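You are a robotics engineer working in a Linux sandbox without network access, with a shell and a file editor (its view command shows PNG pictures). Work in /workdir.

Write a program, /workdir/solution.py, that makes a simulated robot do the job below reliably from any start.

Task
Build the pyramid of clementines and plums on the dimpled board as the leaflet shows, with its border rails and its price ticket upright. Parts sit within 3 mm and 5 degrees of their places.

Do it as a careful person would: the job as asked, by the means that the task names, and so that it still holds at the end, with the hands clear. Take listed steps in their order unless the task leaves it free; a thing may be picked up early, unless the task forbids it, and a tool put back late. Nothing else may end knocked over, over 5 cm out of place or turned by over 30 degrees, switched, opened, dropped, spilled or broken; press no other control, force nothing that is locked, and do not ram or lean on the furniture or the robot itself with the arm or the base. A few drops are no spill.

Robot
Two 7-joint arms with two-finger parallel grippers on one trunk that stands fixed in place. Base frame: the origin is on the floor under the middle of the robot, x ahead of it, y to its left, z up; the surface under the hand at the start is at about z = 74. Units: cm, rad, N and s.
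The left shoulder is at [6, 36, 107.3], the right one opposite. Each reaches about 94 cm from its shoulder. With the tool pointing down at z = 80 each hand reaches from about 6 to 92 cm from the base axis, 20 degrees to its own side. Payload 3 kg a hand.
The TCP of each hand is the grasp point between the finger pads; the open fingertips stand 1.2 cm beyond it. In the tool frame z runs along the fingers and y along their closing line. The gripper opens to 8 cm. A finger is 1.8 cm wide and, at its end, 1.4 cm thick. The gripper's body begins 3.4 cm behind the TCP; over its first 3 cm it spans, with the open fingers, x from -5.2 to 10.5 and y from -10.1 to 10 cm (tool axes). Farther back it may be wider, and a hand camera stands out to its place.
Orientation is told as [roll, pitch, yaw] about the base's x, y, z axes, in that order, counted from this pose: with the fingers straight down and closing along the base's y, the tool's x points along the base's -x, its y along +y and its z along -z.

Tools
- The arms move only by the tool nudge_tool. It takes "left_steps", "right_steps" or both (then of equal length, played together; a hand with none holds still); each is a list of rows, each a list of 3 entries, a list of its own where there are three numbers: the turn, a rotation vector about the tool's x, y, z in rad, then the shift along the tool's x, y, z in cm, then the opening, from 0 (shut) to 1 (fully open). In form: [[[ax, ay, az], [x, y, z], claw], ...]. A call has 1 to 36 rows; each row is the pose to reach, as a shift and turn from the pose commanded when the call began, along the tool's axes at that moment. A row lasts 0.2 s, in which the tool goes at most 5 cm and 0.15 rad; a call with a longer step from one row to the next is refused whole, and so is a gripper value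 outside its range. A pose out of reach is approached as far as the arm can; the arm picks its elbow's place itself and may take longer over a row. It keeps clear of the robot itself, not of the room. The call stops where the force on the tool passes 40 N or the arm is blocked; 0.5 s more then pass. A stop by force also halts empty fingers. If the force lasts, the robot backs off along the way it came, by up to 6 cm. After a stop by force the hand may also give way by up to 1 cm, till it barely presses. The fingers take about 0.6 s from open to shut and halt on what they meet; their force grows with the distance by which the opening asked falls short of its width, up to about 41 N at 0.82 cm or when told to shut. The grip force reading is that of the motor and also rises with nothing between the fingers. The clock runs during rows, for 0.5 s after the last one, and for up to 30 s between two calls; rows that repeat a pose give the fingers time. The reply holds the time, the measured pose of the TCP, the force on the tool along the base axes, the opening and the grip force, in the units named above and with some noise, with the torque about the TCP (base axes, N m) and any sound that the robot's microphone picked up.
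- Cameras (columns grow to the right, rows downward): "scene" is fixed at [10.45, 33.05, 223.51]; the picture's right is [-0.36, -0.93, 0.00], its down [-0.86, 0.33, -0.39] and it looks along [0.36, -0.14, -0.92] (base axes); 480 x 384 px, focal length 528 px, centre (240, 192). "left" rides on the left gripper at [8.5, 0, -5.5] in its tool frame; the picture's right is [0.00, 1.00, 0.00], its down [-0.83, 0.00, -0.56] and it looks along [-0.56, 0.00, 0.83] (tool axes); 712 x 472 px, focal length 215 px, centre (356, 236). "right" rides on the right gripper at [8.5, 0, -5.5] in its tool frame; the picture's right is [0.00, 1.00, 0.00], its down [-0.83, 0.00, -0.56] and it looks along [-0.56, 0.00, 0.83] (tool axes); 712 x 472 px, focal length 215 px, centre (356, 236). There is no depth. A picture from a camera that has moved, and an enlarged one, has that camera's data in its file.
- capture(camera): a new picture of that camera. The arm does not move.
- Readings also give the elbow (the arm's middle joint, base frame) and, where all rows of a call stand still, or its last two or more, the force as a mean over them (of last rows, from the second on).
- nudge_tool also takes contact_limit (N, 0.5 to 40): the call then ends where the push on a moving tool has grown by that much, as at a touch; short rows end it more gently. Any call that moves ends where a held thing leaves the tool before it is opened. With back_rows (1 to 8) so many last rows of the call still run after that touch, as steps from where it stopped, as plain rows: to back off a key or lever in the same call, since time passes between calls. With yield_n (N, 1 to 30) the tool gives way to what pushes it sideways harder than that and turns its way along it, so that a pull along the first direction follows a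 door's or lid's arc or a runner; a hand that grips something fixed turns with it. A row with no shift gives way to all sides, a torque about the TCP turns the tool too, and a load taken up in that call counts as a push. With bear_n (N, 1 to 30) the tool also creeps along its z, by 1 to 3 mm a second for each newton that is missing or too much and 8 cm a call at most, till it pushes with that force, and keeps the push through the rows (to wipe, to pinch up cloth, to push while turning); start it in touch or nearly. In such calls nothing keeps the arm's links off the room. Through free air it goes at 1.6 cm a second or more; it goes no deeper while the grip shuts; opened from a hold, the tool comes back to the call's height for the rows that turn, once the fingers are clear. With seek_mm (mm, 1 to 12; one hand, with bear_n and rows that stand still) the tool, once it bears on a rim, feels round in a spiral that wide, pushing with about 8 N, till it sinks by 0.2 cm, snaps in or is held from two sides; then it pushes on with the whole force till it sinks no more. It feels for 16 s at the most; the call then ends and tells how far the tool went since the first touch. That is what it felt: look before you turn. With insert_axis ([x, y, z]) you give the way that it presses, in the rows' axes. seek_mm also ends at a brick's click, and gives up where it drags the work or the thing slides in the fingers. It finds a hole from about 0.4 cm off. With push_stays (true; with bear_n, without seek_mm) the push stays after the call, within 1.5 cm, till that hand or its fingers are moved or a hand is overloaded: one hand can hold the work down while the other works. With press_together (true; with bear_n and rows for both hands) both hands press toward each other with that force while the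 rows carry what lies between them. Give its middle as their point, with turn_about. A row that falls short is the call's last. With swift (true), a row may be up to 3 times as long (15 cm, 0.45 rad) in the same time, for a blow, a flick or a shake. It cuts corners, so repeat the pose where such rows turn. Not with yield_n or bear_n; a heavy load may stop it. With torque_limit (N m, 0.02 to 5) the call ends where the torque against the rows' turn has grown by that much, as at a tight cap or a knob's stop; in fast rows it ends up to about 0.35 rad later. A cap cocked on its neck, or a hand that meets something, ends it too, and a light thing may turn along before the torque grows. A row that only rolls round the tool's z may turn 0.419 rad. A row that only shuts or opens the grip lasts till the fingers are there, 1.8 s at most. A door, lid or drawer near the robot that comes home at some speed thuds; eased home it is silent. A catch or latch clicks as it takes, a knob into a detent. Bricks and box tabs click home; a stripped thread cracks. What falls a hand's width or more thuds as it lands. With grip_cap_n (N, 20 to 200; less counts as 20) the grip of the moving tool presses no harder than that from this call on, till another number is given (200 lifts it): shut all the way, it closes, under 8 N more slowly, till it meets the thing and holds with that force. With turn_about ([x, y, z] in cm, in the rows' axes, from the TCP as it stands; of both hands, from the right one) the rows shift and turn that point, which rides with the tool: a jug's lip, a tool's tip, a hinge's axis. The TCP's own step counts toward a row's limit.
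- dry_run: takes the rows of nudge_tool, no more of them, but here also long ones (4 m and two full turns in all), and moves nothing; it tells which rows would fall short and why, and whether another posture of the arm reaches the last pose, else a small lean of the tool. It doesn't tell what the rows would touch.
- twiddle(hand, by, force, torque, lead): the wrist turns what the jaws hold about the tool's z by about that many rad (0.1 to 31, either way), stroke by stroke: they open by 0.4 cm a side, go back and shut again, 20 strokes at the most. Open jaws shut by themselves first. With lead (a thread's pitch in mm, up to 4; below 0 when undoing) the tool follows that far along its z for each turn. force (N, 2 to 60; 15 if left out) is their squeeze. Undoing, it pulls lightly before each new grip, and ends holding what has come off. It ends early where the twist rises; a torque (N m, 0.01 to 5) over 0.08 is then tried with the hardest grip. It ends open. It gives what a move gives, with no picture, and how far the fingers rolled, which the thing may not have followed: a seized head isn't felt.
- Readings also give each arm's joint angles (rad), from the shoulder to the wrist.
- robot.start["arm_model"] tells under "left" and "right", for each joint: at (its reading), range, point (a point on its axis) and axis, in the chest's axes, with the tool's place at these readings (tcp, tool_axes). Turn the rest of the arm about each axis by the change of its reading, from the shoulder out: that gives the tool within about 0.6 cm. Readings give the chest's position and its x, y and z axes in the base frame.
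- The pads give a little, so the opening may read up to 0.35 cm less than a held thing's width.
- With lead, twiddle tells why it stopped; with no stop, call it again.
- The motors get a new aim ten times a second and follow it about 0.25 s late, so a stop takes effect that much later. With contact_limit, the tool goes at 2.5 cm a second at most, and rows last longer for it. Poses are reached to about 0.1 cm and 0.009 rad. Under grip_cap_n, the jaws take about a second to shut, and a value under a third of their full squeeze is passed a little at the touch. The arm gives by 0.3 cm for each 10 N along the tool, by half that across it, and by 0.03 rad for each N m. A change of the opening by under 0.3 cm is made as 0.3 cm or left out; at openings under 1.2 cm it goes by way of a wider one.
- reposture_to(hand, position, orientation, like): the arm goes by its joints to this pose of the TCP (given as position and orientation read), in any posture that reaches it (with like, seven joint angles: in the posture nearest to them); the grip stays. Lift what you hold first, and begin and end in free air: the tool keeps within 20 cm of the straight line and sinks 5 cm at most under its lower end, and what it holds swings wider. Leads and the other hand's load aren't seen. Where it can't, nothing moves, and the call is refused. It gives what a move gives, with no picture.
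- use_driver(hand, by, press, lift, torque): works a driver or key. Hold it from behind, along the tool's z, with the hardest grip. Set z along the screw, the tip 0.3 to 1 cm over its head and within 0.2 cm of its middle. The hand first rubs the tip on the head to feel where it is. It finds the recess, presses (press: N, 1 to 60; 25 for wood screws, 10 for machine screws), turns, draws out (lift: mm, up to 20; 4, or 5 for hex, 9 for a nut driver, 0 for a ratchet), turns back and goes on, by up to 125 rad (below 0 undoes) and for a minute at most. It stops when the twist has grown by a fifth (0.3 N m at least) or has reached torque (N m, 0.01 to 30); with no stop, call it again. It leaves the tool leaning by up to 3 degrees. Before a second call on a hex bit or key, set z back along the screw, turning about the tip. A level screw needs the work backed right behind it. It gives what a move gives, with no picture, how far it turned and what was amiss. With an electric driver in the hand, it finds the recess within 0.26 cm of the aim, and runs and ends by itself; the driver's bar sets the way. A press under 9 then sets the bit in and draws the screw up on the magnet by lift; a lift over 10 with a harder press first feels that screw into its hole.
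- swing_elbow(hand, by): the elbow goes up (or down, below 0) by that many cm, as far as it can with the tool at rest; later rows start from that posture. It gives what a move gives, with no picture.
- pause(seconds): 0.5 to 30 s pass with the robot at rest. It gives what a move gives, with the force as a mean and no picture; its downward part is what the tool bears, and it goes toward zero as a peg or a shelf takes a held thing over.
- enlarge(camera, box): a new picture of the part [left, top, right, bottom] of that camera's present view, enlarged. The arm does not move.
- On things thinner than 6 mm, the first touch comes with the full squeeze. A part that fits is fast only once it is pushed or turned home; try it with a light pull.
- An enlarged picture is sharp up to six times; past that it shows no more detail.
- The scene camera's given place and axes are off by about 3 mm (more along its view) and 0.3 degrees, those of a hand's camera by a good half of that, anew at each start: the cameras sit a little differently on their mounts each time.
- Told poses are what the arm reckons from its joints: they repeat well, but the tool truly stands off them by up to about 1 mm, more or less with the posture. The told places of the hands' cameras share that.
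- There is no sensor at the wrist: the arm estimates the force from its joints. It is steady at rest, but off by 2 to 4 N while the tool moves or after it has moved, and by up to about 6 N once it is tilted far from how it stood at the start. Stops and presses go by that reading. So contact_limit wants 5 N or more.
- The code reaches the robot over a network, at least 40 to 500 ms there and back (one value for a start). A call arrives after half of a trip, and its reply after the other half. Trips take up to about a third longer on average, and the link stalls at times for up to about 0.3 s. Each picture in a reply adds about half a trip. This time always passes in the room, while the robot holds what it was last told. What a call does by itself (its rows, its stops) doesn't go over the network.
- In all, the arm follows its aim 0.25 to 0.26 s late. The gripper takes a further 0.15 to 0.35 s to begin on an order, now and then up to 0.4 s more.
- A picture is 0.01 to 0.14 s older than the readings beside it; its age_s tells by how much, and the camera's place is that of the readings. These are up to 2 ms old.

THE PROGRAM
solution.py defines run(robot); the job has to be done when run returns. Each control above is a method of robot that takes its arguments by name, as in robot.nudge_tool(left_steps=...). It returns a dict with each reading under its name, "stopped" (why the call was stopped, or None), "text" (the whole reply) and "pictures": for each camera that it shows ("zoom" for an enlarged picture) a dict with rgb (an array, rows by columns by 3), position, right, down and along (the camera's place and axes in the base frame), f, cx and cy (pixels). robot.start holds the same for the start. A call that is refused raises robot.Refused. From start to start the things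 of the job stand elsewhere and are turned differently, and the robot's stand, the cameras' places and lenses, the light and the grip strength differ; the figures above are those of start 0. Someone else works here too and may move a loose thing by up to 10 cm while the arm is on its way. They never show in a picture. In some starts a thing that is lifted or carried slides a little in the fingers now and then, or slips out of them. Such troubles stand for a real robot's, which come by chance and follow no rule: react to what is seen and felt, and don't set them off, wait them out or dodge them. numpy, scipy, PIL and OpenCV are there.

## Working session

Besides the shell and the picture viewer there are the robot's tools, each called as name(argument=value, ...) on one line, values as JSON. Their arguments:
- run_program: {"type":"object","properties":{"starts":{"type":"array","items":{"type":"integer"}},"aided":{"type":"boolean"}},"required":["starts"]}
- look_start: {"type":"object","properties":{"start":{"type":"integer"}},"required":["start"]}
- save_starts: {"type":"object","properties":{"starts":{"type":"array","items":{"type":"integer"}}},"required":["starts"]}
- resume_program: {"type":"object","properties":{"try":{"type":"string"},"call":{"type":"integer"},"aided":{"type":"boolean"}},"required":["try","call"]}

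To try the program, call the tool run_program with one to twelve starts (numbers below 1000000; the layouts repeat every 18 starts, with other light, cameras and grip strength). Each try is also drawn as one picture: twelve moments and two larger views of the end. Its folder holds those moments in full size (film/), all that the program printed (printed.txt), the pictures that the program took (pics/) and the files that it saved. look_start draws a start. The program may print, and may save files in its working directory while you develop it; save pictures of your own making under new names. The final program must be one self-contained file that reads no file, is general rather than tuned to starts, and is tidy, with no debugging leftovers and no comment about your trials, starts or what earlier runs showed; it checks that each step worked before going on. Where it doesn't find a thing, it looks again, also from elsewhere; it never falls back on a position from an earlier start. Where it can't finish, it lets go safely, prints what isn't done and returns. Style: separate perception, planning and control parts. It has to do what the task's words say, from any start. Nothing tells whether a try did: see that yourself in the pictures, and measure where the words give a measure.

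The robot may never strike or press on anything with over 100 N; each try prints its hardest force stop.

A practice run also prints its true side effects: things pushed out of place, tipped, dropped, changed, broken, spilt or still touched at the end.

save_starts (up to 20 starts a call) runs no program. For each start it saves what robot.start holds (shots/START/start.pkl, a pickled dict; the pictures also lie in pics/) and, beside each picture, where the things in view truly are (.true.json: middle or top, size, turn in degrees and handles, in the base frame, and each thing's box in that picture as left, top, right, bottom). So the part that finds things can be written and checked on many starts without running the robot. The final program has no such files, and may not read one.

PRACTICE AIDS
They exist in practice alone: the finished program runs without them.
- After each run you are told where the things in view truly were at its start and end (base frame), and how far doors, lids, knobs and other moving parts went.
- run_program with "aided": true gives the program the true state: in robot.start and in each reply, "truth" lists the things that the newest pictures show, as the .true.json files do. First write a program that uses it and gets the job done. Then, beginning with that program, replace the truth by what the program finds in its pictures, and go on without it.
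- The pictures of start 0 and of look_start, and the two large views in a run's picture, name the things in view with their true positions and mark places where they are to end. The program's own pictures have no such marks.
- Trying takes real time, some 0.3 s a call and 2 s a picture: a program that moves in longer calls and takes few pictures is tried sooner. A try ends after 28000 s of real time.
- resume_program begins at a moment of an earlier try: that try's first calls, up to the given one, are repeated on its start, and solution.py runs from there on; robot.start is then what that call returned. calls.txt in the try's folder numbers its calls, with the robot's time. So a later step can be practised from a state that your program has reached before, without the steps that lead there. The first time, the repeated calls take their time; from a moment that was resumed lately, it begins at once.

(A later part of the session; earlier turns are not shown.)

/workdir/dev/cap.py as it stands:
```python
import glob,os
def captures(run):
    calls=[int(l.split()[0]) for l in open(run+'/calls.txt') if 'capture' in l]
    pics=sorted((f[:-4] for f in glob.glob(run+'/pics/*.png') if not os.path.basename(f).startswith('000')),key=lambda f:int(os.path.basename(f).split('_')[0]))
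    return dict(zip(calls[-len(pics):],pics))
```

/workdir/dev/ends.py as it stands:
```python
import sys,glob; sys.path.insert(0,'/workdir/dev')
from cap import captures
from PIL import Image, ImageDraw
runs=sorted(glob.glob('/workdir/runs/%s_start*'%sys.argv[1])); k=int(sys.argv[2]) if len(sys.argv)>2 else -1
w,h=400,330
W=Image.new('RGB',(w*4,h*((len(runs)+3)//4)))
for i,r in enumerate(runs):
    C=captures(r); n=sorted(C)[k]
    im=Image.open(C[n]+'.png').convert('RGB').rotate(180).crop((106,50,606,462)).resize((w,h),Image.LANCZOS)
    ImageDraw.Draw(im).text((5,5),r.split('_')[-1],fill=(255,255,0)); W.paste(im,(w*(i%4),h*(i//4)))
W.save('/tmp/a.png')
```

run_program(starts=[400,401,402,403,404,405,406,407,408,409,410,411])

```text
start 400: the program ran to its end; ended at 757 s after 375 calls; force stops 0; side effects: none; picture: runs/075_start400/film.png
truly, at the start (base frame, cm): dimpled display board middle [61.7, 8.1, 76.7], turned -97.0 degrees; green border rail middle [49.4, -23.6, 75.4], turned -91.0 degrees; green border rail middle [53.8, -27.0, 75.4], turned -90.0 degrees; white border rail middle [59.2, -24.0, 75.4], turned -91.0 degrees; white border rail middle [59.0, -8.8, 75.4], turned -171.0 degrees; clementine middle [82.0, 56.6, 76.4], turned 168.0 degrees; clementine middle [52.5, 56.9, 76.4], turned -110.0 degrees; clementine middle [57.0, 32.6, 77.1], turned 95.0 degrees; clementine middle [57.0, 25.8, 77.1], turned 13.0 degrees; clementine middle [46.9, 44.3, 76.4], turned -150.0 degrees; clementine middle [88.6, 37.2, 76.4], turned 96.0 degrees; clementine middle [47.1, 36.0, 76.4], turned 138.0 degrees; clementine middle [63.8, 25.8, 77.1], turned -74.0 degrees; clementine middle [66.1, 57.8, 76.4], turned 163.0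 degrees; clementine middle [49.7, 26.9, 76.4], turned 55.0 degrees; plum middle [87.5, -21.3, 76.4], turned 80.0 degrees
truly, at the end (base frame, cm): dimpled display board middle [60.0, 8.2, 76.7], turned -97.0 degrees; green border rail middle [70.6, 7.0, 77.6], turned -97.0 degrees; green border rail middle [52.0, 9.2, 77.6], turned -97.0 degrees; white border rail middle [62.4, 17.4, 77.6], turned 173.0 degrees; white border rail middle [60.1, -1.3, 77.6], turned 173.0 degrees; clementine middle [67.6, 12.9, 78.3], turned 160.0 degrees; clementine middle [61.4, 8.1, 78.3], turned -119.0 degrees; clementine middle [66.8, 7.4, 78.3], turned 149.0 degrees; clementine middle [55.8, 8.8, 78.3], turned -25.0 degrees; clementine middle [56.4, 14.3, 78.3], turned -71.0 degrees; clementine middle [61.3, 8.1, 84.4], turned 71.0 degrees; clementine middle [55.1, 3.2, 78.3], turned 118.0 degrees; clementine middle [60.7, 2.5, 78.3], turned -171.0 degrees; clementine middle [66.2, 1.9, 78.3], turned 158.0 degrees; clementine middle [62.0, 13.6, 78.3], turned 48.0 degrees; plum middle [64.4, 10.5, 81.3], turned 88.0 degrees
The pyramid is built.

start 401: the program ran to its end; ended at 930 s after 402 calls; force stops 0; side effects: none; picture: runs/075_start401/film.png
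truly, at the start (base frame, cm): dimpled display board middle [69.5, -8.2, 76.7], turned -91.0 degrees; green border rail middle [54.5, -33.6, 75.4], turned -86.0 degrees; green border rail middle [67.7, -32.9, 75.4], turned 96.0 degrees; white border rail middle [53.3, -10.1, 75.4], turned -92.0 degrees; white border rail middle [72.4, -33.0, 75.4], turned -90.0 degrees; clementine middle [60.4, 48.7, 76.4], turned -157.0 degrees; clementine middle [83.6, 43.9, 76.4], turned -67.0 degrees; clementine middle [62.6, 21.3, 77.1], turned 92.0 degrees; clementine middle [54.3, 33.6, 76.4], turned 7.0 degrees; clementine middle [70.6, 45.5, 76.4], turned 172.0 degrees; clementine middle [69.6, 27.8, 77.1], turned 46.0 degrees; clementine middle [69.2, 21.0, 77.1], turned 54.0 degrees; clementine middle [54.0, 16.9, 76.4], turned 121.0 degrees; clementine middle [76.7, 34.3, 77.1], turned -75.0 degrees; clementine middle [92.8, 32.9, 76.4], turned 143.0 degrees; plum middle [79.1, -25.5, 77.1], turned 146.0 degrees
truly, at the end (base frame, cm): dimpled display board middle [65.4, -8.1, 76.7], turned -91.0 degrees; green border rail middle [57.3, -8.0, 77.6], turned -91.0 degrees; white border rail middle [66.9, 1.2, 77.6], turned -1.0 degrees; white border rail middle [66.5, -17.6, 77.6], turned -1.0 degrees; clementine middle [72.5, -2.7, 78.3], turned -172.0 degrees; clementine middle [66.8, -2.6, 78.3], turned 92.0 degrees; clementine middle [60.9, -13.7, 78.4], turned -30.0 degrees; clementine middle [66.7, -8.2, 78.3], turned 171.0 degrees; clementine middle [66.5, -13.7, 78.3], turned 21.0 degrees; clementine middle [61.0, -8.1, 78.3], turned 119.0 degrees; clementine middle [61.2, -2.3, 78.3], turned -87.0 degrees; clementine middle [66.6, -8.2, 84.3], turned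 155.0 degrees; plum middle [63.8, -10.9, 81.3], turned 145.0 degrees; plum middle [69.4, -11.0, 81.3], turned 52.0 degrees; plum middle [69.6, -5.4, 81.4], turned -58.0 degrees; plum middle [63.9, -5.3, 81.3], turned 124.0 degrees
The pyramid is built.

start 402: the program ran to its end; ended at 763 s after 377 calls; force stops 0; side effects: none; picture: runs/075_start402/film.png
truly, at the start (base frame, cm): dimpled display board middle [52.1, 9.5, 76.7], turned -75.0 degrees; green border rail middle [42.9, -20.6, 75.4], turned -87.0 degrees; green border rail middle [47.0, -18.0, 75.4], turned -90.0 degrees; white border rail middle [51.8, -19.8, 75.4], turned -91.0 degrees; white border rail middle [56.4, -21.8, 75.4], turned -86.0 degrees; clementine middle [55.9, 62.1, 76.4], turned 50.0 degrees; clementine middle [38.9, 36.5, 76.4], turned 111.0 degrees; clementine middle [47.0, 37.6, 77.1], turned 95.0 degrees; clementine middle [47.0, 30.8, 77.1], turned 13.0 degrees; clementine middle [53.7, 51.2, 77.1], turned -71.0 degrees; clementine middle [38.7, 44.6, 76.4], turned 39.0 degrees; clementine middle [53.7, 37.6, 77.1], turned 57.0 degrees; clementine middle [53.8, 30.8, 77.1], turned -74.0 degrees; clementine middle [76.1, 49.8, 76.4], turned -172.0 degrees; clementine middle [76.2, 38.6, 76.4], turned -165.0 degrees; plum middle [65.3, -9.8, 77.1], turned 145.0 degrees
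truly, at the end (base frame, cm): dimpled display board middle [51.0, 9.3, 76.7], turned -75.0 degrees; green border rail middle [61.3, 12.1, 77.6], turned -75.0 degrees; green border rail middle [43.2, 7.3, 77.6], turned -75.0 degrees; white border rail middle [54.6, 0.5, 77.6], turned -165.0 degrees; white border rail middle [49.9, 18.8, 77.6], turned -165.0 degrees; clementine middle [59.1, 5.7, 78.3], turned 58.0 degrees; clementine middle [45.4, 13.6, 78.3], turned 146.0 degrees; clementine middle [57.6, 11.1, 78.3], turned 153.0 degrees; clementine middle [46.8, 8.3, 78.3], turned 57.0 degrees; clementine middle [52.2, 9.8, 78.3], turned -70.0 degrees; clementine middle [48.3, 2.8, 78.3], turned -54.0 degrees; clementine middle [53.7, 4.2, 78.3], turned 41.0 degrees; clementine middle [50.9, 15.1, 78.3], turned -90.0 degrees; clementine middle [56.3, 16.5, 78.3], turned -172.0 degrees; clementine middle [52.2, 9.7, 84.3], turned -179.0 degrees; plum middle [48.9, 11.7, 81.3], turned 160.0 degrees
The pyramid is built.

start 403: the program ran to its end; ended at 801 s after 369 calls; force stops 0; side effects: none; picture: runs/075_start403/film.png
truly, at the start (base frame, cm): dimpled display board middle [47.0, -2.5, 76.7], turned -95.0 degrees; green border rail middle [36.4, -30.3, 75.4], turned -91.0 degrees; green border rail middle [41.8, -28.9, 75.4], turned -82.0 degrees; white border rail middle [47.7, -31.1, 75.4], turned -87.0 degrees; white border rail middle [53.1, -29.2, 75.4], turned -84.0 degrees; clementine middle [34.1, 19.1, 76.4], turned 123.0 degrees; clementine middle [42.0, 34.4, 77.1], turned -160.0 degrees; clementine middle [32.3, 36.7, 76.4], turned 117.0 degrees; clementine middle [42.0, 20.8, 77.1], turned 13.0 degrees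; clementine middle [74.0, 30.8, 76.4], turned -20.0 degrees; clementine middle [53.6, 51.0, 76.4], turned -107.0 degrees; clementine middle [34.5, 44.7, 76.4], turned 48.0 degrees; clementine middle [48.8, 20.8, 77.1], turned -74.0 degrees; clementine middle [41.8, 50.2, 76.4], turned -157.0 degrees; clementine middle [73.1, 43.7, 76.4], turned 46.0 degrees; plum middle [60.3, -19.9, 77.1], turned 145.0 degrees
truly, at the end (base frame, cm): dimpled display board middle [45.0, -2.6, 76.7], turned -95.0 degrees; green border rail middle [55.7, -3.6, 77.6], turned -95.0 degrees; green border rail middle [36.9, -1.9, 77.6], turned -95.0 degrees; white border rail middle [47.1, 6.7, 77.6], turned -5.0 degrees; white border rail middle [45.5, -12.0, 77.6], turned -5.0 degrees; clementine middle [40.6, -2.2, 78.3], turned 120.0 degrees; clementine middle [52.0, -3.2, 78.3], turned -104.0 degrees; clementine middle [40.2, -7.9, 78.4], turned 119.0 degrees; clementine middle [46.7, 2.9, 78.3], turned 7.0 degrees; clementine middle [46.3, -2.6, 84.2], turned -51.0 degrees; clementine middle [52.5, 2.4, 78.3], turned -112.0 degrees; clementine middle [41.2, 3.4, 78.3], turned 101.0 degrees; clementine middle [45.9, -8.3, 78.3], turned -154.0 degrees; clementine middle [46.3, -2.7, 78.3], turned -162.0 degrees; clementine middle [51.4, -8.8, 78.3], turned 84.0 degrees; plum middle [43.2, -5.3, 81.3], turned 142.0 degrees
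The pyramid is built.

start 404: the program ran to its end; ended at 737 s after 355 calls; force stops 0; side effects: none; picture: runs/075_start404/film.png
truly, at the start (base frame, cm): dimpled display board middle [56.6, -5.1, 76.7], turned 93.0 degrees; green border rail middle [46.0, -42.9, 75.4], turned -77.0 degrees; green border rail middle [52.6, -33.8, 75.4], turned -87.0 degrees; white border rail middle [57.5, -32.0, 75.4], turned -89.0 degrees; white border rail middle [62.4, -33.0, 75.4], turned -90.0 degrees; clementine middle [43.9, 37.8, 76.4], turned -180.0 degrees; clementine middle [52.3, 29.0, 77.1], turned -159.0 degrees; clementine middle [52.6, 22.2, 77.1], turned 96.0 degrees; clementine middle [41.8, 10.6, 76.4], turned 2.0 degrees; clementine middle [51.9, 46.7, 76.4], turned 58.0 degrees; clementine middle [65.7, 47.4, 76.4], turned 99.0 degrees; clementine middle [42.9, 20.7, 76.4], turned 141.0 degrees; clementine middle [59.4, 15.6, 77.1], turned -73.0 degrees; clementine middle [82.9, 32.4, 76.4], turned 6.0 degrees; clementine middle [65.9, 29.3, 77.1], turned -89.0 degrees; plum middle [68.5, -23.8, 77.1], turned 146.0 degrees
truly, at the end (base frame, cm): dimpled display board middle [55.5, -5.1, 76.7], turned 93.0 degrees; green border rail middle [63.6, -4.7, 77.6], turned -87.0 degrees; green border rail middle [44.8, -5.6, 77.6], turned -87.0 degrees; white border rail middle [53.7, 4.2, 77.6], turned -177.0 degrees; white border rail middle [54.7, -14.5, 77.6], turned -177.0 degrees; clementine middle [54.2, -5.2, 78.3], turned -175.0 degrees; clementine middle [48.3, 0.2, 78.3], turned -97.0 degrees; clementine middle [54.5, -10.9, 78.3], turned 99.0 degrees; clementine middle [48.6, -5.5, 78.3], turned 7.0 degrees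; clementine middle [60.1, -10.5, 78.3], turned 61.0 degrees; clementine middle [54.1, -5.2, 84.2], turned 56.0 degrees; clementine middle [59.9, -4.9, 78.3], turned -156.0 degrees; clementine middle [54.0, 0.4, 78.3], turned -129.0 degrees; clementine middle [59.6, 0.7, 78.4], turned -36.0 degrees; clementine middle [48.7, -11.1, 78.3], turned -176.0 degrees; plum middle [51.2, -2.4, 81.3], turned 146.0 degrees
The pyramid is built.

start 405: the program ran to its end; ended at 891 s after 379 calls; force stops 0; side effects: none; picture: runs/075_start405/film.png
truly, at the start (base frame, cm): dimpled display board middle [53.6, 8.1, 76.7], turned -94.0 degrees; green border rail middle [41.2, -20.3, 75.4], turned -80.0 degrees; green border rail middle [47.9, -19.8, 75.4], turned -90.0 degrees; white border rail middle [52.9, -16.9, 75.4], turned -93.0 degrees; white border rail middle [57.4, -18.0, 75.4], turned -90.0 degrees; clementine middle [47.4, 49.1, 77.1], turned -157.0 degrees; clementine middle [78.9, 52.9, 76.4], turned 58.0 degrees; clementine middle [48.2, 35.5, 77.1], turned 98.0 degrees; clementine middle [48.5, 28.7, 77.1], turned 16.0 degrees; clementine middle [54.1, 49.5, 77.1], turned -67.0 degrees; clementine middle [60.7, 62.6, 76.4], turned 112.0 degrees; clementine middle [54.9, 35.9, 77.1], turned 60.0 degrees; clementine middle [39.0, 25.9, 76.4], turned 10.0 degrees; clementine middle [43.2, 59.5, 76.4], turned -75.0 degrees; clementine middle [39.2, 43.4, 76.4], turned 35.0 degrees; plum middle [65.3, -9.8, 77.1], turned 145.0 degrees
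truly, at the end (base frame, cm): dimpled display board middle [50.0, 8.2, 76.7], turned -94.0 degrees; green border rail middle [41.9, 8.7, 77.6], turned -94.0 degrees; green border rail middle [60.7, 7.4, 77.6], turned -94.0 degrees; white border rail middle [50.7, -1.3, 77.6], turned -4.0 degrees; white border rail middle [51.9, 17.5, 77.6], turned -4.0 degrees; clementine middle [46.1, 14.1, 78.3], turned -68.0 degrees; clementine middle [56.4, 2.0, 78.3], turned 97.0 degrees; clementine middle [51.7, 13.7, 78.3], turned 64.0 degrees; clementine middle [50.9, 2.5, 78.3], turned -19.0 degrees; clementine middle [51.3, 8.1, 78.3], turned -73.0 degrees; clementine middle [51.3, 8.0, 84.3], turned 62.0 degrees; clementine middle [57.0, 7.7, 78.3], turned 117.0 degrees; clementine middle [45.6, 8.5, 78.3], turned 7.0 degrees; clementine middle [57.3, 13.4, 78.3], turned -76.0 degrees; clementine middle [45.4, 2.9, 78.3], turned 3.0 degrees; plum middle [48.3, 5.5, 81.3], turned 143.0 degrees
The pyramid is built.

start 406: the program ran to its end; ended at 793 s after 351 calls; force stops 0; side effects: none; picture: runs/075_start406/film.png
truly, at the start (base frame, cm): dimpled display board middle [53.1, 8.0, 76.7], turned -90.0 degrees; green border rail middle [42.4, -16.9, 75.4], turned -90.0 degrees; green border rail middle [47.0, -23.9, 75.4], turned -87.0 degrees; white border rail middle [52.0, -23.3, 75.4], turned -90.0 degrees; white border rail middle [57.3, -22.6, 75.4], turned -85.0 degrees; clementine middle [46.5, 59.4, 76.4], turned 161.0 degrees; clementine middle [77.5, 42.2, 76.4], turned -142.0 degrees; clementine middle [47.0, 32.6, 77.1], turned 95.0 degrees; clementine middle [47.0, 25.8, 77.1], turned 13.0 degrees; clementine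 middle [53.8, 46.2, 77.1], turned -71.0 degrees; clementine middle [39.3, 49.1, 76.4], turned 21.0 degrees; clementine middle [38.0, 32.4, 76.4], turned 57.0 degrees; clementine middle [53.8, 25.8, 77.1], turned -74.0 degrees; clementine middle [70.2, 54.3, 76.4], turned 19.0 degrees; clementine middle [60.6, 39.4, 77.1], turned -90.0 degrees; plum middle [65.3, -14.9, 77.1], turned 145.0 degrees
truly, at the end (base frame, cm): dimpled display board middle [50.0, 8.0, 76.7], turned -89.0 degrees; green border rail middle [60.6, 8.1, 77.6], turned -89.0 degrees; green border rail middle [41.8, 7.9, 77.6], turned -89.0 degrees; white border rail middle [51.4, -1.4, 77.6], turned -179.0 degrees; white border rail middle [51.1, 17.4, 77.6], turned 1.0 degrees; clementine middle [51.2, 8.1, 84.2], turned 86.0 degrees; clementine middle [56.8, 13.8, 78.4], turned 172.0 degrees; clementine middle [51.3, 2.3, 78.3], turned 96.0 degrees; clementine middle [45.6, 7.9, 78.3], turned 43.0 degrees; clementine middle [45.7, 2.4, 78.3], turned -77.0 degrees; clementine middle [51.2, 8.1, 78.3], turned 22.0 degrees; clementine middle [56.9, 8.0, 78.3], turned 104.0 degrees; clementine middle [51.2, 13.6, 78.3], turned -132.0 degrees; clementine middle [56.9, 2.4, 78.3], turned 16.0 degrees; clementine middle [45.6, 13.6, 78.3], turned -31.0 degrees; plum middle [48.3, 10.9, 81.4], turned 146.0 degrees
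The pyramid is built.

start 407: the program ran to its end; ended at 742 s after 370 calls; force stops 0; side effects: none; picture: runs/075_start407/film.png
truly, at the start (base frame, cm): dimpled display board middle [54.4, 2.1, 76.7], turned -93.0 degrees; green border rail middle [39.9, -25.3, 75.4], turned 91.0 degrees; green border rail middle [46.1, -24.5, 75.4], turned -103.0 degrees; white border rail middle [53.3, -27.7, 75.4], turned -87.0 degrees; white border rail middle [57.4, -28.0, 75.4], turned -90.0 degrees; clementine middle [37.4, 20.3, 76.4], turned 36.0 degrees; clementine middle [68.1, 53.0, 76.4], turned -173.0 degrees; clementine middle [38.9, 34.4, 76.4], turned -118.0 degrees; clementine middle [39.2, 42.3, 76.4], turned -88.0 degrees; clementine middle [54.9, 40.2, 77.1], turned -69.0 degrees; clementine middle [55.6, 52.8, 76.4], turned 179.0 degrees; clementine middle [55.1, 26.6, 77.1], turned 58.0 degrees; clementine middle [55.3, 19.8, 77.1], turned -72.0 degrees; clementine middle [77.0, 31.0, 76.4], turned -168.0 degrees; clementine middle [61.8, 33.6, 77.1], turned -88.0 degrees; plum middle [65.0, -22.6, 77.1], turned 142.0 degrees
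truly, at the end (base frame, cm): dimpled display board middle [50.3, 2.2, 76.7], turned -93.0 degrees; green border rail middle [61.0, 1.7, 77.6], turned 87.0 degrees; green border rail middle [42.2, 2.5, 77.6], turned -93.0 degrees; white border rail middle [52.1, 11.5, 77.6], turned -3.0 degrees; white border rail middle [51.2, -7.3, 77.6], turned -3.0 degrees; clementine middle [51.4, -3.5, 78.3], turned -25.0 degrees; clementine middle [51.6, 2.0, 84.3], turned 124.0 degrees; clementine middle [45.8, -3.2, 78.3], turned -122.0 degrees; clementine middle [57.0, -3.7, 78.3], turned -94.0 degrees; clementine middle [46.2, 8.0, 78.3], turned -69.0 degrees; clementine middle [57.5, 7.4, 78.3], turned 164.0 degrees; clementine middle [51.9, 7.8, 78.3], turned 55.0 degrees; clementine middle [46.1, 2.3, 78.3], turned -45.0 degrees; clementine middle [51.6, 2.1, 78.3], turned -146.0 degrees; clementine middle [57.2, 1.8, 78.3], turned -32.0 degrees; plum middle [48.7, -0.6, 81.4], turned 140.0 degrees
The pyramid is built.

start 408: the program ran to its end; ended at 765 s after 367 calls; force stops 1, the hardest at 40 N; side effects: none; picture: runs/075_start408/film.png
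truly, at the start (base frame, cm): dimpled display board middle [51.6, 10.5, 76.7], turned -92.0 degrees; green border rail middle [39.0, -14.9, 75.4], turned -100.0 degrees; green border rail middle [47.0, -16.2, 75.4], turned -91.0 degrees; white border rail middle [52.0, -17.0, 75.4], turned -86.0 degrees; white border rail middle [57.8, -37.9, 75.4], turned -96.0 degrees; clementine middle [62.1, 63.2, 76.4], turned -109.0 degrees; clementine middle [43.1, 57.1, 76.4], turned -80.0 degrees; clementine middle [77.1, 46.8, 76.4], turned -151.0 degrees; clementine middle [40.7, 32.6, 76.4], turned -83.0 degrees; clementine middle [51.6, 61.7, 76.4], turned -68.0 degrees; clementine middle [39.4, 42.2, 76.4], turned 101.0 degrees; clementine middle [54.3, 36.9, 77.1], turned 56.0 degrees; clementine middle [54.3, 30.1, 77.1], turned -74.0 degrees; clementine middle [77.5, 57.1, 76.4], turned -159.0 degrees; clementine middle [61.1, 43.7, 77.1], turned -90.0 degrees; plum middle [58.7, -12.2, 76.4], turned 11.0 degrees
truly, at the end (base frame, cm): dimpled display board middle [50.1, 10.5, 76.7], turned -92.0 degrees; green border rail middle [42.0, 10.8, 77.6], turned -92.0 degrees; green border rail middle [60.8, 10.0, 77.6], turned -92.0 degrees; white border rail middle [51.0, 1.1, 77.6], turned -2.0 degrees; white border rail middle [51.7, 19.8, 77.6], turned 178.0 degrees; clementine middle [51.5, 10.5, 84.2], turned -168.0 degrees; clementine middle [45.9, 16.3, 78.3], turned -74.0 degrees; clementine middle [51.4, 10.4, 78.3], turned 177.0 degrees; clementine middle [51.2, 4.8, 78.3], turned -146.0 degrees; clementine middle [57.2, 15.9, 78.3], turned -70.0 degrees; clementine middle [45.6, 5.1, 78.3], turned 72.0 degrees; clementine middle [51.7, 16.1, 78.3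], turned 53.0 degrees; clementine middle [45.8, 10.6, 78.3], turned -48.0 degrees; clementine middle [56.8, 4.5, 78.4], turned -100.0 degrees; clementine middle [57.1, 10.2, 78.3], turned -33.0 degrees; plum middle [48.5, 7.7, 81.4], turned 9.0 degrees
The pyramid is built.

start 409: the program ran to its end; ended at 704 s after 358 calls; force stops 0; side effects: none; picture: runs/075_start409/film.png
truly, at the start (base frame, cm): dimpled display board middle [50.3, 12.2, 76.7], turned -86.0 degrees; green border rail middle [40.6, -15.6, 75.4], turned -87.0 degrees; green border rail middle [46.0, -18.3, 75.4], turned -85.0 degrees; white border rail middle [52.6, -20.4, 75.4], turned -89.0 degrees; white border rail middle [57.4, -18.0, 75.4], turned -90.0 degrees; clementine middle [47.0, 51.3, 77.1], turned -161.0 degrees; clementine middle [37.6, 49.3, 76.4], turned 9.0 degrees; clementine middle [53.7, 63.2, 76.4], turned 28.0 degrees; clementine middle [78.4, 38.7, 76.4], turned 58.0 degrees; clementine middle [42.0, 61.4, 76.4], turned 16.0 degrees; clementine middle [39.3, 39.8, 76.4], turned 23.0 degrees; clementine middle [77.5, 47.8, 76.4], turned -138.0 degrees; clementine middle [53.8, 30.8, 77.1], turned -74.0 degrees; clementine middle [60.5, 51.2, 77.1], turned -73.0 degrees; clementine middle [38.5, 28.5, 76.4], turned -84.0 degrees; plum middle [73.1, -35.2, 76.4], turned 13.0 degrees
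truly, at the end (base frame, cm): dimpled display board middle [50.3, 12.1, 76.7], turned -86.0 degrees; green border rail middle [42.3, 11.6, 77.6], turned -85.0 degrees; green border rail middle [61.0, 12.9, 77.6], turned -86.0 degrees; white border rail middle [52.3, 2.9, 77.6], turned -176.0 degrees; white border rail middle [50.9, 21.6, 77.6], turned -176.0 degrees; clementine middle [46.5, 6.2, 78.3], turned 115.0 degrees; clementine middle [45.6, 17.4, 78.3], turned 76.0 degrees; clementine middle [56.8, 18.3, 78.3], turned 17.0 degrees; clementine middle [51.6, 12.2, 84.4], turned 48.0 degrees; clementine middle [57.6, 7.0, 78.3], turned 17.0 degrees; clementine middle [52.0, 6.6, 78.3], turned 28.0 degrees; clementine middle [51.6, 12.2, 78.3], turned -180.0 degrees; clementine middle [51.2, 17.9, 78.3], turned -143.0 degrees; clementine middle [57.2, 12.7, 78.3], turned -9.0 degrees; clementine middle [46.0, 11.9, 78.3], turned -80.0 degrees; plum middle [54.6, 9.6, 81.3], turned -27.0 degrees
The pyramid is built.

start 410: the program ran to its end; ended at 906 s after 405 calls; force stops 0; side effects: none; picture: runs/075_start410/film.png
truly, at the start (base frame, cm): dimpled display board middle [48.2, 8.6, 76.7], turned 88.0 degrees; green border rail middle [42.5, -15.4, 75.4], turned -86.0 degrees; green border rail middle [47.8, -18.5, 75.4], turned -92.0 degrees; white border rail middle [52.2, -18.0, 75.4], turned -90.0 degrees; white border rail middle [58.3, -19.9, 75.4], turned -93.0 degrees; clementine middle [40.7, 60.7, 76.4], turned -155.0 degrees; clementine middle [47.0, 44.5, 77.1], turned -160.0 degrees; clementine middle [47.0, 37.6, 77.1], turned 95.0 degrees; clementine middle [41.4, 27.7, 76.4], turned 62.0 degrees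; clementine middle [78.5, 40.6, 76.4], turned 169.0 degrees; clementine middle [53.7, 44.5, 77.1], turned 49.0 degrees; clementine middle [78.3, 56.6, 76.4], turned 77.0 degrees; clementine middle [52.3, 22.2, 76.4], turned -3.0 degrees; clementine middle [54.4, 62.6, 76.4], turned -20.0 degrees; clementine middle [60.6, 44.5, 77.1], turned -90.0 degrees; plum middle [46.8, -37.3, 76.4], turned -53.0 degrees
truly, at the end (base frame, cm): dimpled display board middle [48.2, 8.6, 76.7], turned 88.0 degrees; green border rail middle [37.5, 8.8, 77.6], turned -92.0 degrees; green border rail middle [56.3, 8.3, 77.6], turned -91.0 degrees; white border rail middle [46.7, -0.8, 77.6], turned -2.0 degrees; white border rail middle [47.2, 18.0, 77.6], turned 178.0 degrees; clementine middle [47.0, 8.7, 78.3], turned -160.0 degrees; clementine middle [41.2, 3.2, 78.3], turned 169.0 degrees; clementine middle [47.1, 14.1, 78.3], turned 95.0 degrees; clementine middle [46.8, 3.0, 78.3], turned 0.0 degrees; clementine middle [46.9, 8.6, 84.3], turned 151.0 degrees; clementine middle [52.5, 8.5, 78.3], turned 77.0 degrees; clementine middle [52.4, 2.8, 78.3], turned 118.0 degrees; clementine middle [41.2, 8.7, 78.3], turned 75.0 degrees; clementine middle [52.7, 14.1, 78.3], turned -20.0 degrees; clementine middle [41.5, 14.4, 78.3], turned -91.0 degrees; plum middle [44.1, 11.5, 81.3], turned 35.0 degrees
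The pyramid is built.

start 411: the program ran to its end; ended at 793 s after 372 calls; force stops 0; side effects: none; picture: runs/075_start411/film.png
truly, at the start (base frame, cm): dimpled display board middle [47.4, 9.4, 76.7], turned 93.0 degrees; green border rail middle [34.9, -16.1, 75.4], turned 70.0 degrees; green border rail middle [42.0, -18.0, 75.4], turned -90.0 degrees; white border rail middle [46.8, -22.2, 75.4], turned -95.0 degrees; white border rail middle [52.4, -18.0, 75.4], turned -90.0 degrees; clementine middle [41.9, 64.5, 76.4], turned 130.0 degrees; clementine middle [33.6, 41.3, 76.4], turned -102.0 degrees; clementine middle [43.6, 35.6, 77.1], turned 95.0 degrees; clementine middle [43.5, 28.7, 77.1], turned 12.0 degrees; clementine middle [60.4, 58.1, 76.4], turned -119.0 degrees; clementine middle [50.3, 42.4, 77.1], turned 48.0 degrees; clementine middle [31.1, 52.9, 76.4], turned -168.0 degrees; clementine middle [73.0, 48.8, 76.4], turned 132.0 degrees; clementine middle [72.1, 37.7, 76.4], turned 67.0 degrees; clementine middle [57.2, 42.4, 77.1], turned -90.0 degrees; plum middle [59.8, -9.6, 77.1], turned 142.0 degrees
truly, at the end (base frame, cm): dimpled display board middle [45.1, 9.3, 76.7], turned 93.0 degrees; green border rail middle [34.4, 8.7, 77.6], turned 93.0 degrees; green border rail middle [53.2, 9.7, 77.6], turned -87.0 degrees; white border rail middle [44.4, -0.2, 77.6], turned -177.0 degrees; white border rail middle [43.2, 18.6, 77.6], turned -177.0 degrees; clementine middle [49.7, 3.9, 78.3], turned 114.0 degrees; clementine middle [44.1, 3.6, 78.3], turned -61.0 degrees; clementine middle [43.5, 14.8, 78.3], turned 40.0 degrees; clementine middle [38.2, 8.9, 78.3], turned 43.0 degrees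; clementine middle [49.1, 15.2, 78.3], turned -117.0 degrees; clementine middle [49.3, 9.5, 78.3], turned 21.0 degrees; clementine middle [38.5, 3.3, 78.3], turned 107.0 degrees; clementine middle [43.7, 9.2, 78.4], turned 90.0 degrees; clementine middle [43.7, 9.3, 84.3], turned 51.0 degrees; clementine middle [37.8, 14.5, 78.4], turned -59.0 degrees; plum middle [40.8, 11.9, 81.3], turned 105.0 degrees
The pyramid is built.
```

```bash
cd /workdir && python3 dev/lean.py 075 400,60.0,8.2,-97 401,65.4,-8.1,-91 402,51.0,9.3,-75 403,45.0,-2.6,-95 404,55.5,-5.1,93 405,50.0,8.2,-94 406,50.0,8.0,-89 407,50.3,2.2,-93 408,50.1,10.5,-92 409,50.3,12.1,-86 410,48.2,8.6,88 411,45.1,9.3,93; cp /tmp/a.png /tmp/lean.png; python3 dev/ends.py 075; python3 dev/measure.py 075 400,60.0,8.2,-97 401,65.4,-8.1,-91 402,51.0,9.3,-75 403,45.0,-2.6,-95 404,55.5,-5.1,93 405,50.0,8.2,-94 406,50.0,8.0,-89 407,50.3,2.2,-93 408,50.1,10.5,-92 409,50.3,12.1,-86 410,48.2,8.6,88 411,45.1,9.3,93; sed -n 1,22p runs/070_start360/log.txt | cut -c1-170
```

```text
400 ticket middle off [-0.06 -0.03 -0.03] = 0.7 mm, turn [-0.5 -0.8  0.3] deg, support 0.77 pauses ['82']
401 ticket middle off [ 0.06 -0.02  0.04] = 0.7 mm, turn [ 1.5 -0.4  0.2] deg, support 0.82 pauses ['73', '74']
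402 ticket middle off [ 0.02 -0.03  0.19] = 2.0 mm, turn [-0.2  0.   0.2] deg, support 0.84 pauses ['70', '111']
403 ticket middle off [-0.09  0.01  0.04] = 1.0 mm, turn [ 0.3 -0.4  0.6] deg, support 0.79 pauses []
404 ticket middle off [-0.06  0.02  0.01] = 0.6 mm, turn [ 0.9 -0.1  0.1] deg, support 0.75 pauses []
405 ticket middle off [-0.07  0.03  0.05] = 0.9 mm, turn [ 0.7 -0.1  0.6] deg, support 0.72 pauses []
406 ticket middle off [-0.03  0.01  0.16] = 1.7 mm, turn [ 0.9 -0.5  0.6] deg, support 0.79 pauses []
407 ticket middle off [-0.11  0.05  0.16] = 2.0 mm, turn [-0.3 -0.4  0.8] deg, support 0.69 pauses []
408 ticket middle off [0.01 0.   0.17] = 1.7 mm, turn [1.3 0.2 0.5] deg, support 0.93 pauses ['53']
409 ticket middle off [0.05 0.01 0.01] = 0.5 mm, turn [-0.1 -0.2  0. ] deg, support 0.80 pauses []
410 ticket middle off [-0.07 -0.01 -0.13] = 1.4 mm, turn [ 1.  -0.6  0.4] deg, support 0.85 pauses ['31', '32', '43', '44', '93', '103']
411 ticket middle off [-0.05 -0.04 -0.03] = 0.7 mm, turn [ 0.4 -0.2  0.2] deg, support 0.92 pauses []
[8 17]   guesses [0.83, 0.74, 0.63, 0.59]
[11 30]   guesses [1.0, 0.81, 0.75, 0.64]
[11 30]   find board 1.0 [63.34  8.09 74.  ] -92.61
[17 44] calibrated [-0.06  0.06  0.22] [-0.17 -0.    0.03] [63.54  8.04 74.  ]
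[25 68] calibrated [ 0.08 -0.    0.03] [ 0.    0.06 -0.01] [63.62  8.09 74.  ]
[25 68] found [('clementine', [71.9, 56.7, 76.4], 0), ('clementine', [63.7, 25.7, 77.2], 0), ('clementine', [89.4, 33.0, 76.5], 0)]
[25 68]   upright 1.67 0.79 0.48
[25 68] survey [69.89  5.79 74.  ] [79.26  6.   74.  ] [63.62  8.09 74.  ] -92.53 missing 0
[25 68] == placed 0 setbacks 0 missing 0 q [-0.3  0.1  0.1] [ 0.1  0.7 -0.6]
[25 68]  seize green rail [ 51.86 -27.09  76.8 ] yaw 96 lean [-0. -0.] gap 4.0 hold [-1.5  0.   2.8] cost 1.21
[28 83]   loose green rail 0.98 True [-0.03  0.04 -0.  ]
[30 89]    ! right passed its limit at 40 N (the readings are from after the st [] off [ 0.   -0.01  0.02] F [-0.7, 0.6, 1.4] gap 1.92
[32 89]   grip failed 2.11 [ 0.04 -0.07  0.04]
[34 96] == placed 0 setbacks 1 missing 0 q [-0.3  0.1  0.1] [-0.5  0.6 -0.6]
[34 96]  seize green rail [ 51.51 -24.07  76.8 ] yaw -83 lean [-0.  0.] gap 4.0 hold [-1.5  0.   2.8] cost 2.05
[38 107]   loose green rail 0.98 True [ 0.13 -0.08 -0.  ]
[40 113]    ! right passed its limit at 40 N (the readings are from after the st [] off [0.   0.   0.03] F [0.7, -0.3, 1.8] gap 1.92
[42 113]   grip failed 2.14 [ 0.06 -0.04  0.03]
[45 125] == placed 0 setbacks 2 missing 0 q [-0.3  0.1  0.1] [ 0.  -0.2 -0.2]
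[45 125]  seize green rail [ 52.41 -31.11  76.8 ] yaw -83 lean [-0.  0.] gap 4.0 hold [5.5 0.  2.8] cost 3.01
[47 131]   loose green rail 0.93 True [ 0.07  0.1  -0.  ]
[50 138]   gripped 1.92 42.4 [ 0.02 -0.    0.03]
```

View /tmp/a.png

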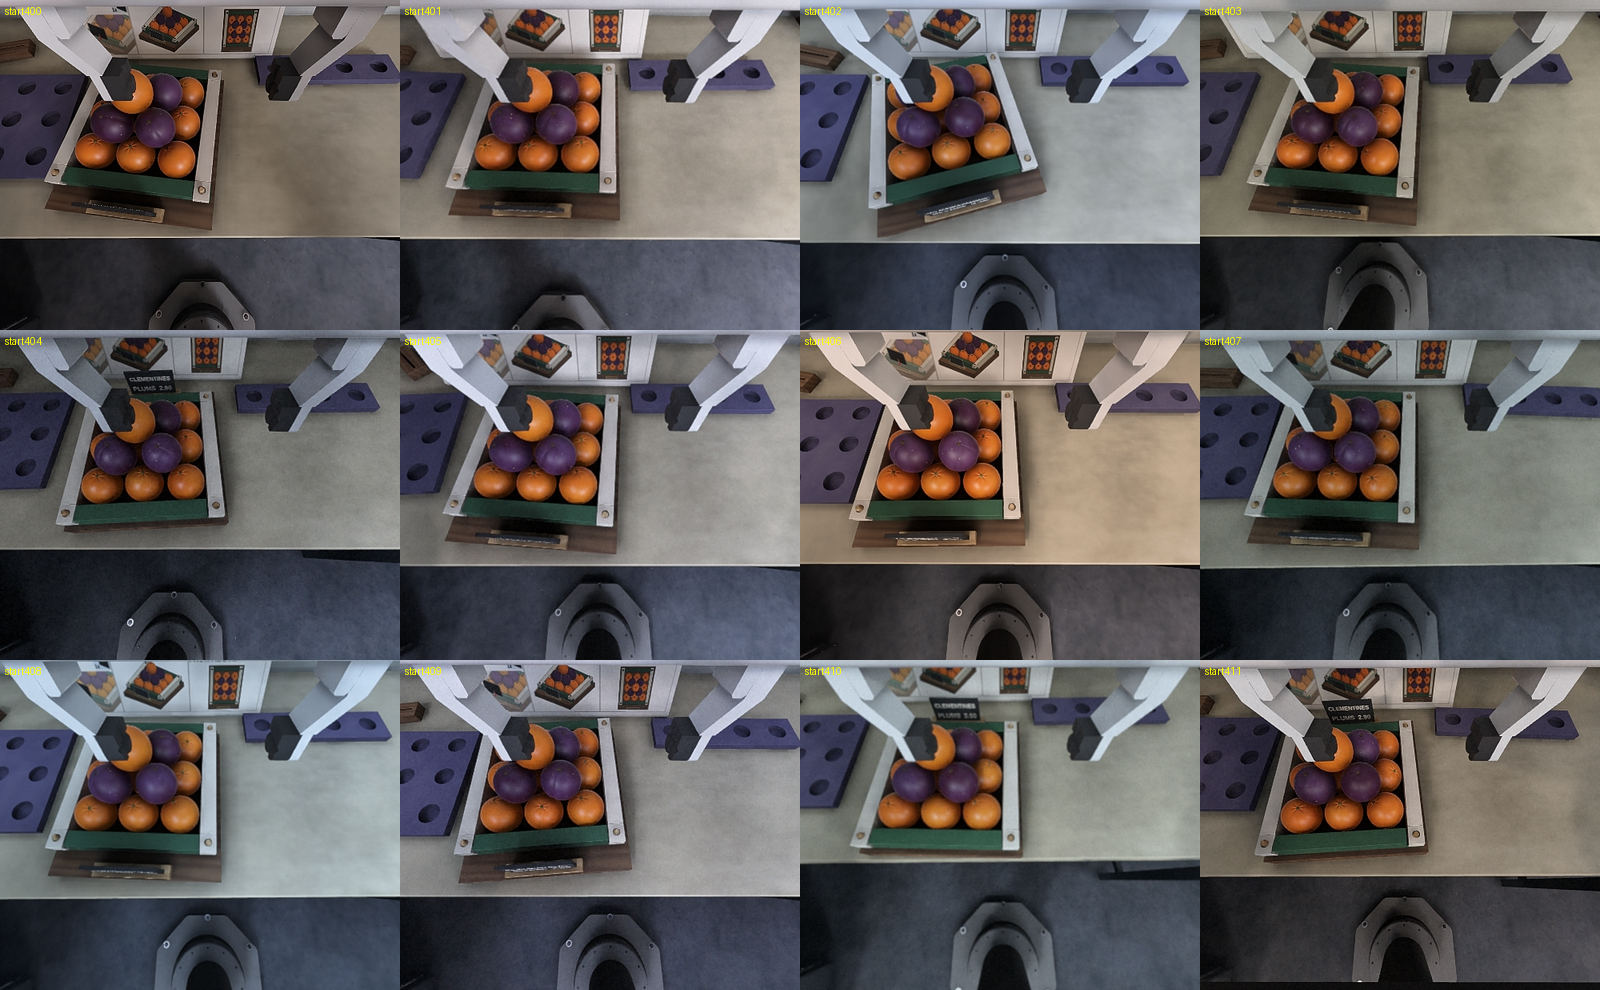

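View /tmp/lean.png

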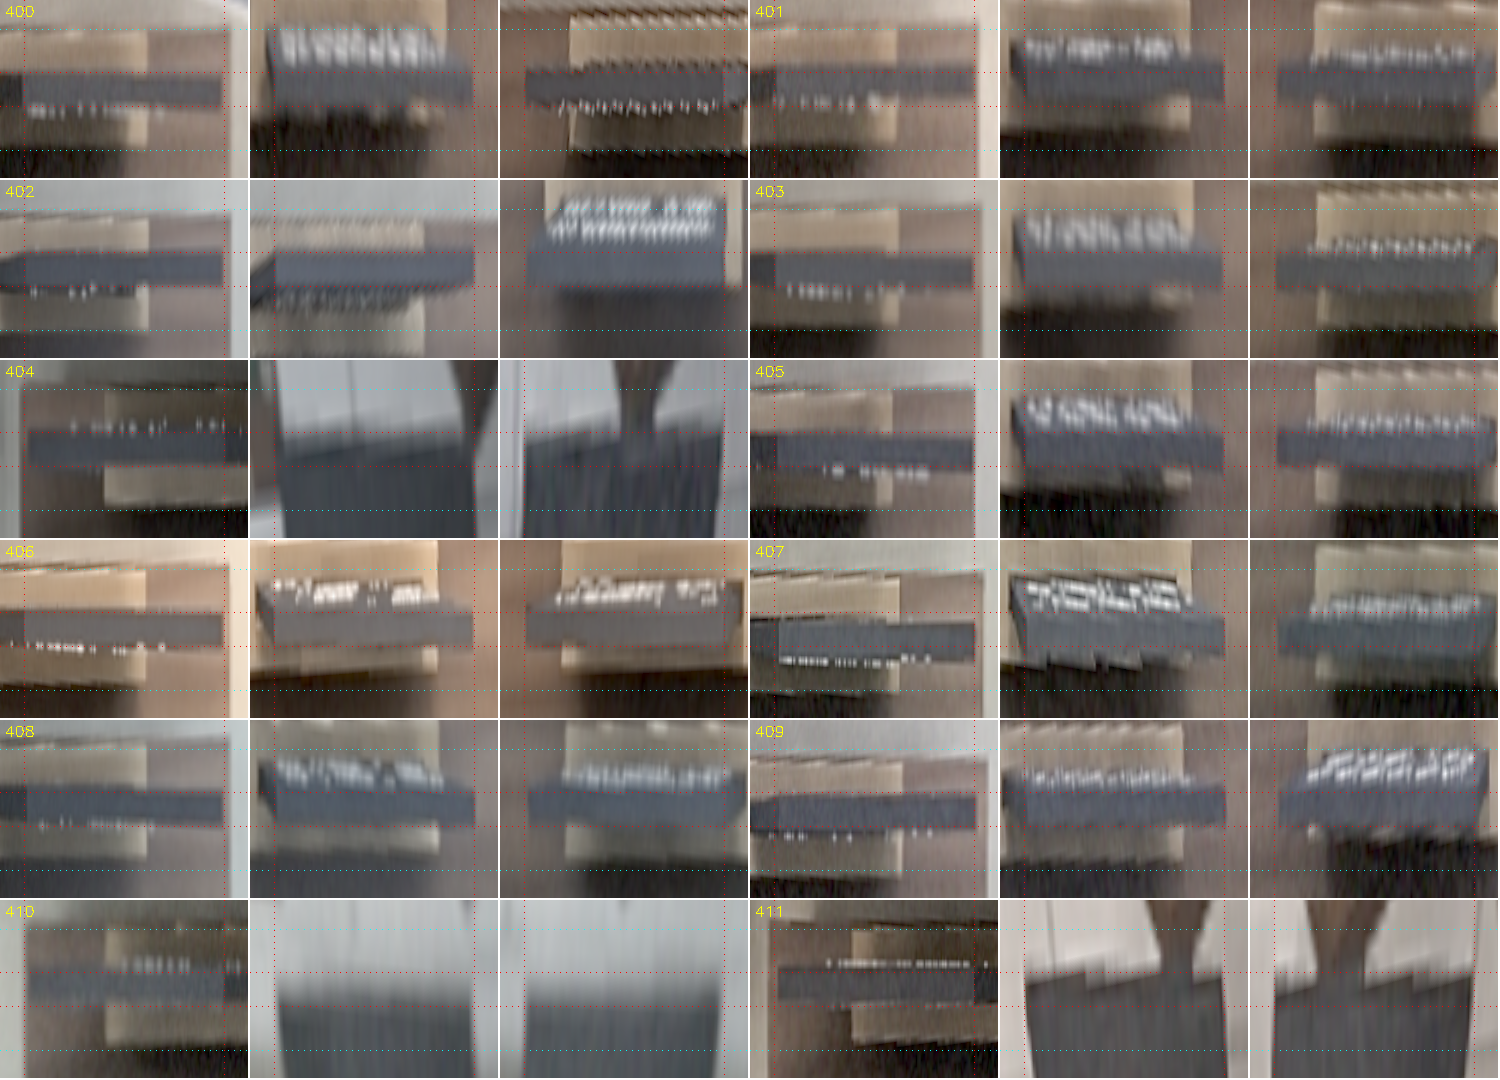

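```bash
cd /workdir && sed -n '29,36p;41,47p' runs/075_start410/calls.txt | cut -c1-100; sed -n '50,56p' runs/075_start408/calls.txt; cat > solution.py <<'E'
def run(robot):
    def go(op, **kw):
        r = robot.nudge_tool(right_steps=[[[0,0,0],[0,0,0],op]], **kw)
        print(op, kw, r["t"], r["stopped"], r["right_finger_gap"], r["right_finger_force"], r["right_contact_force"], r["right_position"])
        return r
    print(robot.start["right_position"], robot.start["right_contact_force"])
    r = go(0.0, grip_cap_n=200)
    print(r["text"][:900])
    robot.pause(seconds=1.5)
    for k in range(4):
        go(0.5, grip_cap_n=200); go(0.0, grip_cap_n=200)
    for k in range(4):
        go(0.5, grip_cap_n=200); go(0.0, grip_cap_n=20); go(0.0, grip_cap_n=200)
    go(0.5, grip_cap_n=200)
E
```

```text
29 81.2 s nudge_tool
30 82.7 s nudge_tool
31 85.0 s pause
32 87.8 s pause
33 92.9 s nudge_tool
34 94.7 s nudge_tool
35 95.0 s capture
36 101.8 s nudge_tool
41 110.7 s nudge_tool
42 112.1 s nudge_tool
43 114.4 s pause
44 117.2 s pause
45 122.2 s nudge_tool
46 123.8 s nudge_tool
47 124.1 s capture
50 118.4 s nudge_tool
51 120.2 s nudge_tool
52 121.4 s nudge_tool
53 123.5 s pause
54 124.9 s nudge_tool
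55 125.0 s capture
56 130.5 s nudge_tool
```

resume_program(try="070_start360", call=29)

```text
start 360: the program ran to its end; ended at 126 s after 23 calls; force stops 1, the hardest at 40 N; side effects: none; picture: runs/076_start360/film.png
truly, at the start (base frame, cm): dimpled display board middle [62.3, 8.2, 76.7], turned -93.0 degrees; green border rail middle [51.6, -25.6, 75.4], turned -84.0 degrees; green border rail middle [57.9, -22.1, 75.4], turned -88.0 degrees; white border rail middle [62.2, -21.4, 75.4], turned -89.0 degrees; white border rail middle [66.4, -21.7, 75.4], turned -90.0 degrees; clementine middle [57.0, 46.2, 77.1], turned -161.0 degrees; clementine middle [57.0, 39.4, 77.1], turned -160.0 degrees; clementine middle [48.3, 40.0, 76.4], turned 46.0 degrees; clementine middle [48.5, 27.6, 76.4], turned -134.0 degrees; clementine middle [63.8, 46.2, 77.1], turned -71.0 degrees; clementine middle [48.9, 48.0, 76.4], turned 1.0 degrees; clementine middle [63.7, 32.6, 77.1], turned 57.0 degrees; clementine middle [63.8, 25.8, 77.1], turned -74.0 degrees; clementine middle [71.9, 56.8, 76.4], turned -7.0 degrees; clementine middle [89.5, 33.1, 76.4], turned 53.0 degrees; plum middle [85.9, -21.3, 76.4], turned -134.0 degrees
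truly, at the end (base frame, cm): dimpled display board middle [62.3, 8.2, 76.7], turned -93.0 degrees; green border rail middle [51.7, -25.6, 75.4], turned -84.0 degrees; green border rail middle [57.9, -22.1, 75.4], turned -88.0 degrees; white border rail middle [62.2, -21.4, 75.4], turned -89.0 degrees; white border rail middle [66.4, -21.7, 75.4], turned -90.0 degrees; clementine middle [57.0, 46.2, 77.1], turned -161.0 degrees; clementine middle [57.0, 39.4, 77.1], turned -160.0 degrees; clementine middle [48.3, 40.0, 76.4], turned 46.0 degrees; clementine middle [48.5, 27.6, 76.4], turned -134.0 degrees; clementine middle [63.8, 46.2, 77.1], turned -71.0 degrees; clementine middle [48.9, 48.0, 76.4], turned 1.0 degrees; clementine middle [63.7, 32.6, 77.1], turned 57.0 degrees; clementine middle [63.8, 25.8, 77.1], turned -74.0 degrees; clementine middle [71.9, 56.8, 76.4], turned -7.0 degrees; clementine middle [89.5, 33.1, 76.4], turned 53.0 degrees; plum middle [85.9, -21.3, 76.4], turned -134.0 degrees
.25]
left_moment: [-0.1, -0.01, -0.05]
left_finger_gap: 8.0
left_finger_force: 0.0
left_joint angles: [-0.347, -0.808, 0.127, 2.756, 0.108, 1.194, -0.3]
left_elbow: [-9.79, 29.1, 134.99]
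right_position: [51.88, -27.13, 76.86]
right_orientation: [-0.002, 0.0, 1.681]
right_contact_force: [-0.7, 0.6, 1.4]
right_mean force: [-1.04, -0.17, 3.61]
right_moment: [-0.12, -0.41, -0.17]
right_finger_gap: 1.92
right_finger_force: 42.1
right_joint angles: [-0.419, 0.503, 0.492, 2.424, -0.726, 0.349, -0.965]
right_elbow: [27.31, -41.17, 131.51]
right joints allow a turn about the tool's z of: [4.363, -2.967]
chest position: [0.0, -0.01, 107.3]
chest axes: [[1.0, 0.0, -0.0001], [0.0, 1.0, 0.0], [0.0001, 0.0, 1.0]]
stops so far: 1, the hardest at 
0.5 {'grip_cap_n': 200} 92.4 None 4.03 0.1 [-0.8, 0.5, 1.4] [51.88, -27.14, 76.86]
0.0 {'grip_cap_n': 200} 93.7 None 1.92 41.4 [-0.6, 0.6, 1.5] [51.88, -27.14, 76.86]
0.5 {'grip_cap_n': 200} 95.1 None 4.0 0.1 [-0.4, 0.3, 1.2] [51.88, -27.14, 76.85]
0.0 {'grip_cap_n': 200} 96.5 None 1.92 42.2 [-0.4, 0.3, 1.2] [51.87, -27.14, 76.85]
0.5 {'grip_cap_n': 200} 98.2 None 4.0 0.2 [-0.2, 0.2, -0.3] [51.87, -27.13, 76.85]
0.0 {'grip_cap_n': 200} 99.6 None 1.92 41.5 [-0.2, 0.3, -0.2] [51.87, -27.14, 76.86]
0.5 {'grip_cap_n': 200} 101.0 None 4.0 0.0 [0.1, 0.0, -0.4] [51.87, -27.13, 76.86]
0.0 {'grip_cap_n': 200} 102.5 None 1.92 41.9 [0.1, 0.0, -0.3] [51.87, -27.13, 76.86]
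0.5 {'grip_cap_n': 200} 103.9 None 4.0 0.1 [0.1, 0.1, -0.2] [51.87, -27.13, 76.86]
0.0 {'grip_cap_n': 20} 106.4 None 1.95 21.0 [0.0, 0.0, -0.2] [51.87, -27.13, 76.86]
0.0 {'grip_cap_n': 200} 107.9 None 1.92 41.5 [-0.1, 0.1, 0.1] [51.87, -27.12, 76.86]
0.5 {'grip_cap_n': 200} 109.2 None 4.0 0.0 [0.2, 0.1, 0.2] [51.86, -27.12, 76.86]
0.0 {'grip_cap_n': 20} 111.6 None 1.95 20.2 [0.3, 0.2, 0.4] [51.86, -27.13, 76.86]
0.0 {'grip_cap_n': 200} 113.1 None 1.92 41.8 [-0.4, -0.1, 2.2] [51.86, -27.14, 76.86]
0.5 {'grip_cap_n': 200} 114.5 None 4.0 0.2 [0.3, -0.3, 0.1] [51.86, -27.13, 76.87]
0.0 {'grip_cap_n': 20} 117.8 None 1.95 21.0 [0.2, -0.3, 0.0] [51.86, -27.13, 76.87]
0.0 {'grip_cap_n': 200} 119.3 None 1.92 42.1 [0.4, -0.8, 0.1] [51.85, -27.13, 76.87]
0.5 {'grip_cap_n': 200} 120.6 None 4.0 0.0 [0.3, -0.7, 0.2] [51.86, -27.14, 76.86]
0.0 {'grip_cap_n': 20} 123.2 None 1.95 20.9 [0.2, -0.7, 1.3] [51.85, -27.14, 76.86]
0.0 {'grip_cap_n': 200} 124.6 None 1.92 42.3 [0.8, -0.7, 0.0] [51.85, -27.13, 76.87]
0.5 {'grip_cap_n': 200} 126.0 None 4.0 0.0 [0.8, 0.0, 0.1] [51.85, -27.13, 76.87]
```

```bash
cd /workdir && cat > solution.py <<'E'
def run(robot):
    def go(op, y=0, **kw):
        r = robot.nudge_tool(right_steps=[[[0,0,0],[0,y,0],op]], **kw)
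        return r
    def show(tag, r): print(tag, r["t"], (r["stopped"] or "")[-20:], r["right_finger_gap"], r["right_finger_force"])
    show("soft", go(0.0, grip_cap_n=20)); show("then", go(0.0, grip_cap_n=200))
    for cap in (20, 200):
        out = []
        for y in (0.1, -0.1, 0.2, -0.2, 0.15, -0.15, 0.3, -0.3):
            go(0.5, grip_cap_n=200); go(0.5, y)
            r = go(0.0, grip_cap_n=cap); out.append(int(bool(r["stopped"])))
            if cap == 20:
                r = go(0.0, grip_cap_n=200); out.append(int(bool(r["stopped"])))
        print(cap, out)
    go(0.5, grip_cap_n=200)
E
```

```text
(no output)
```

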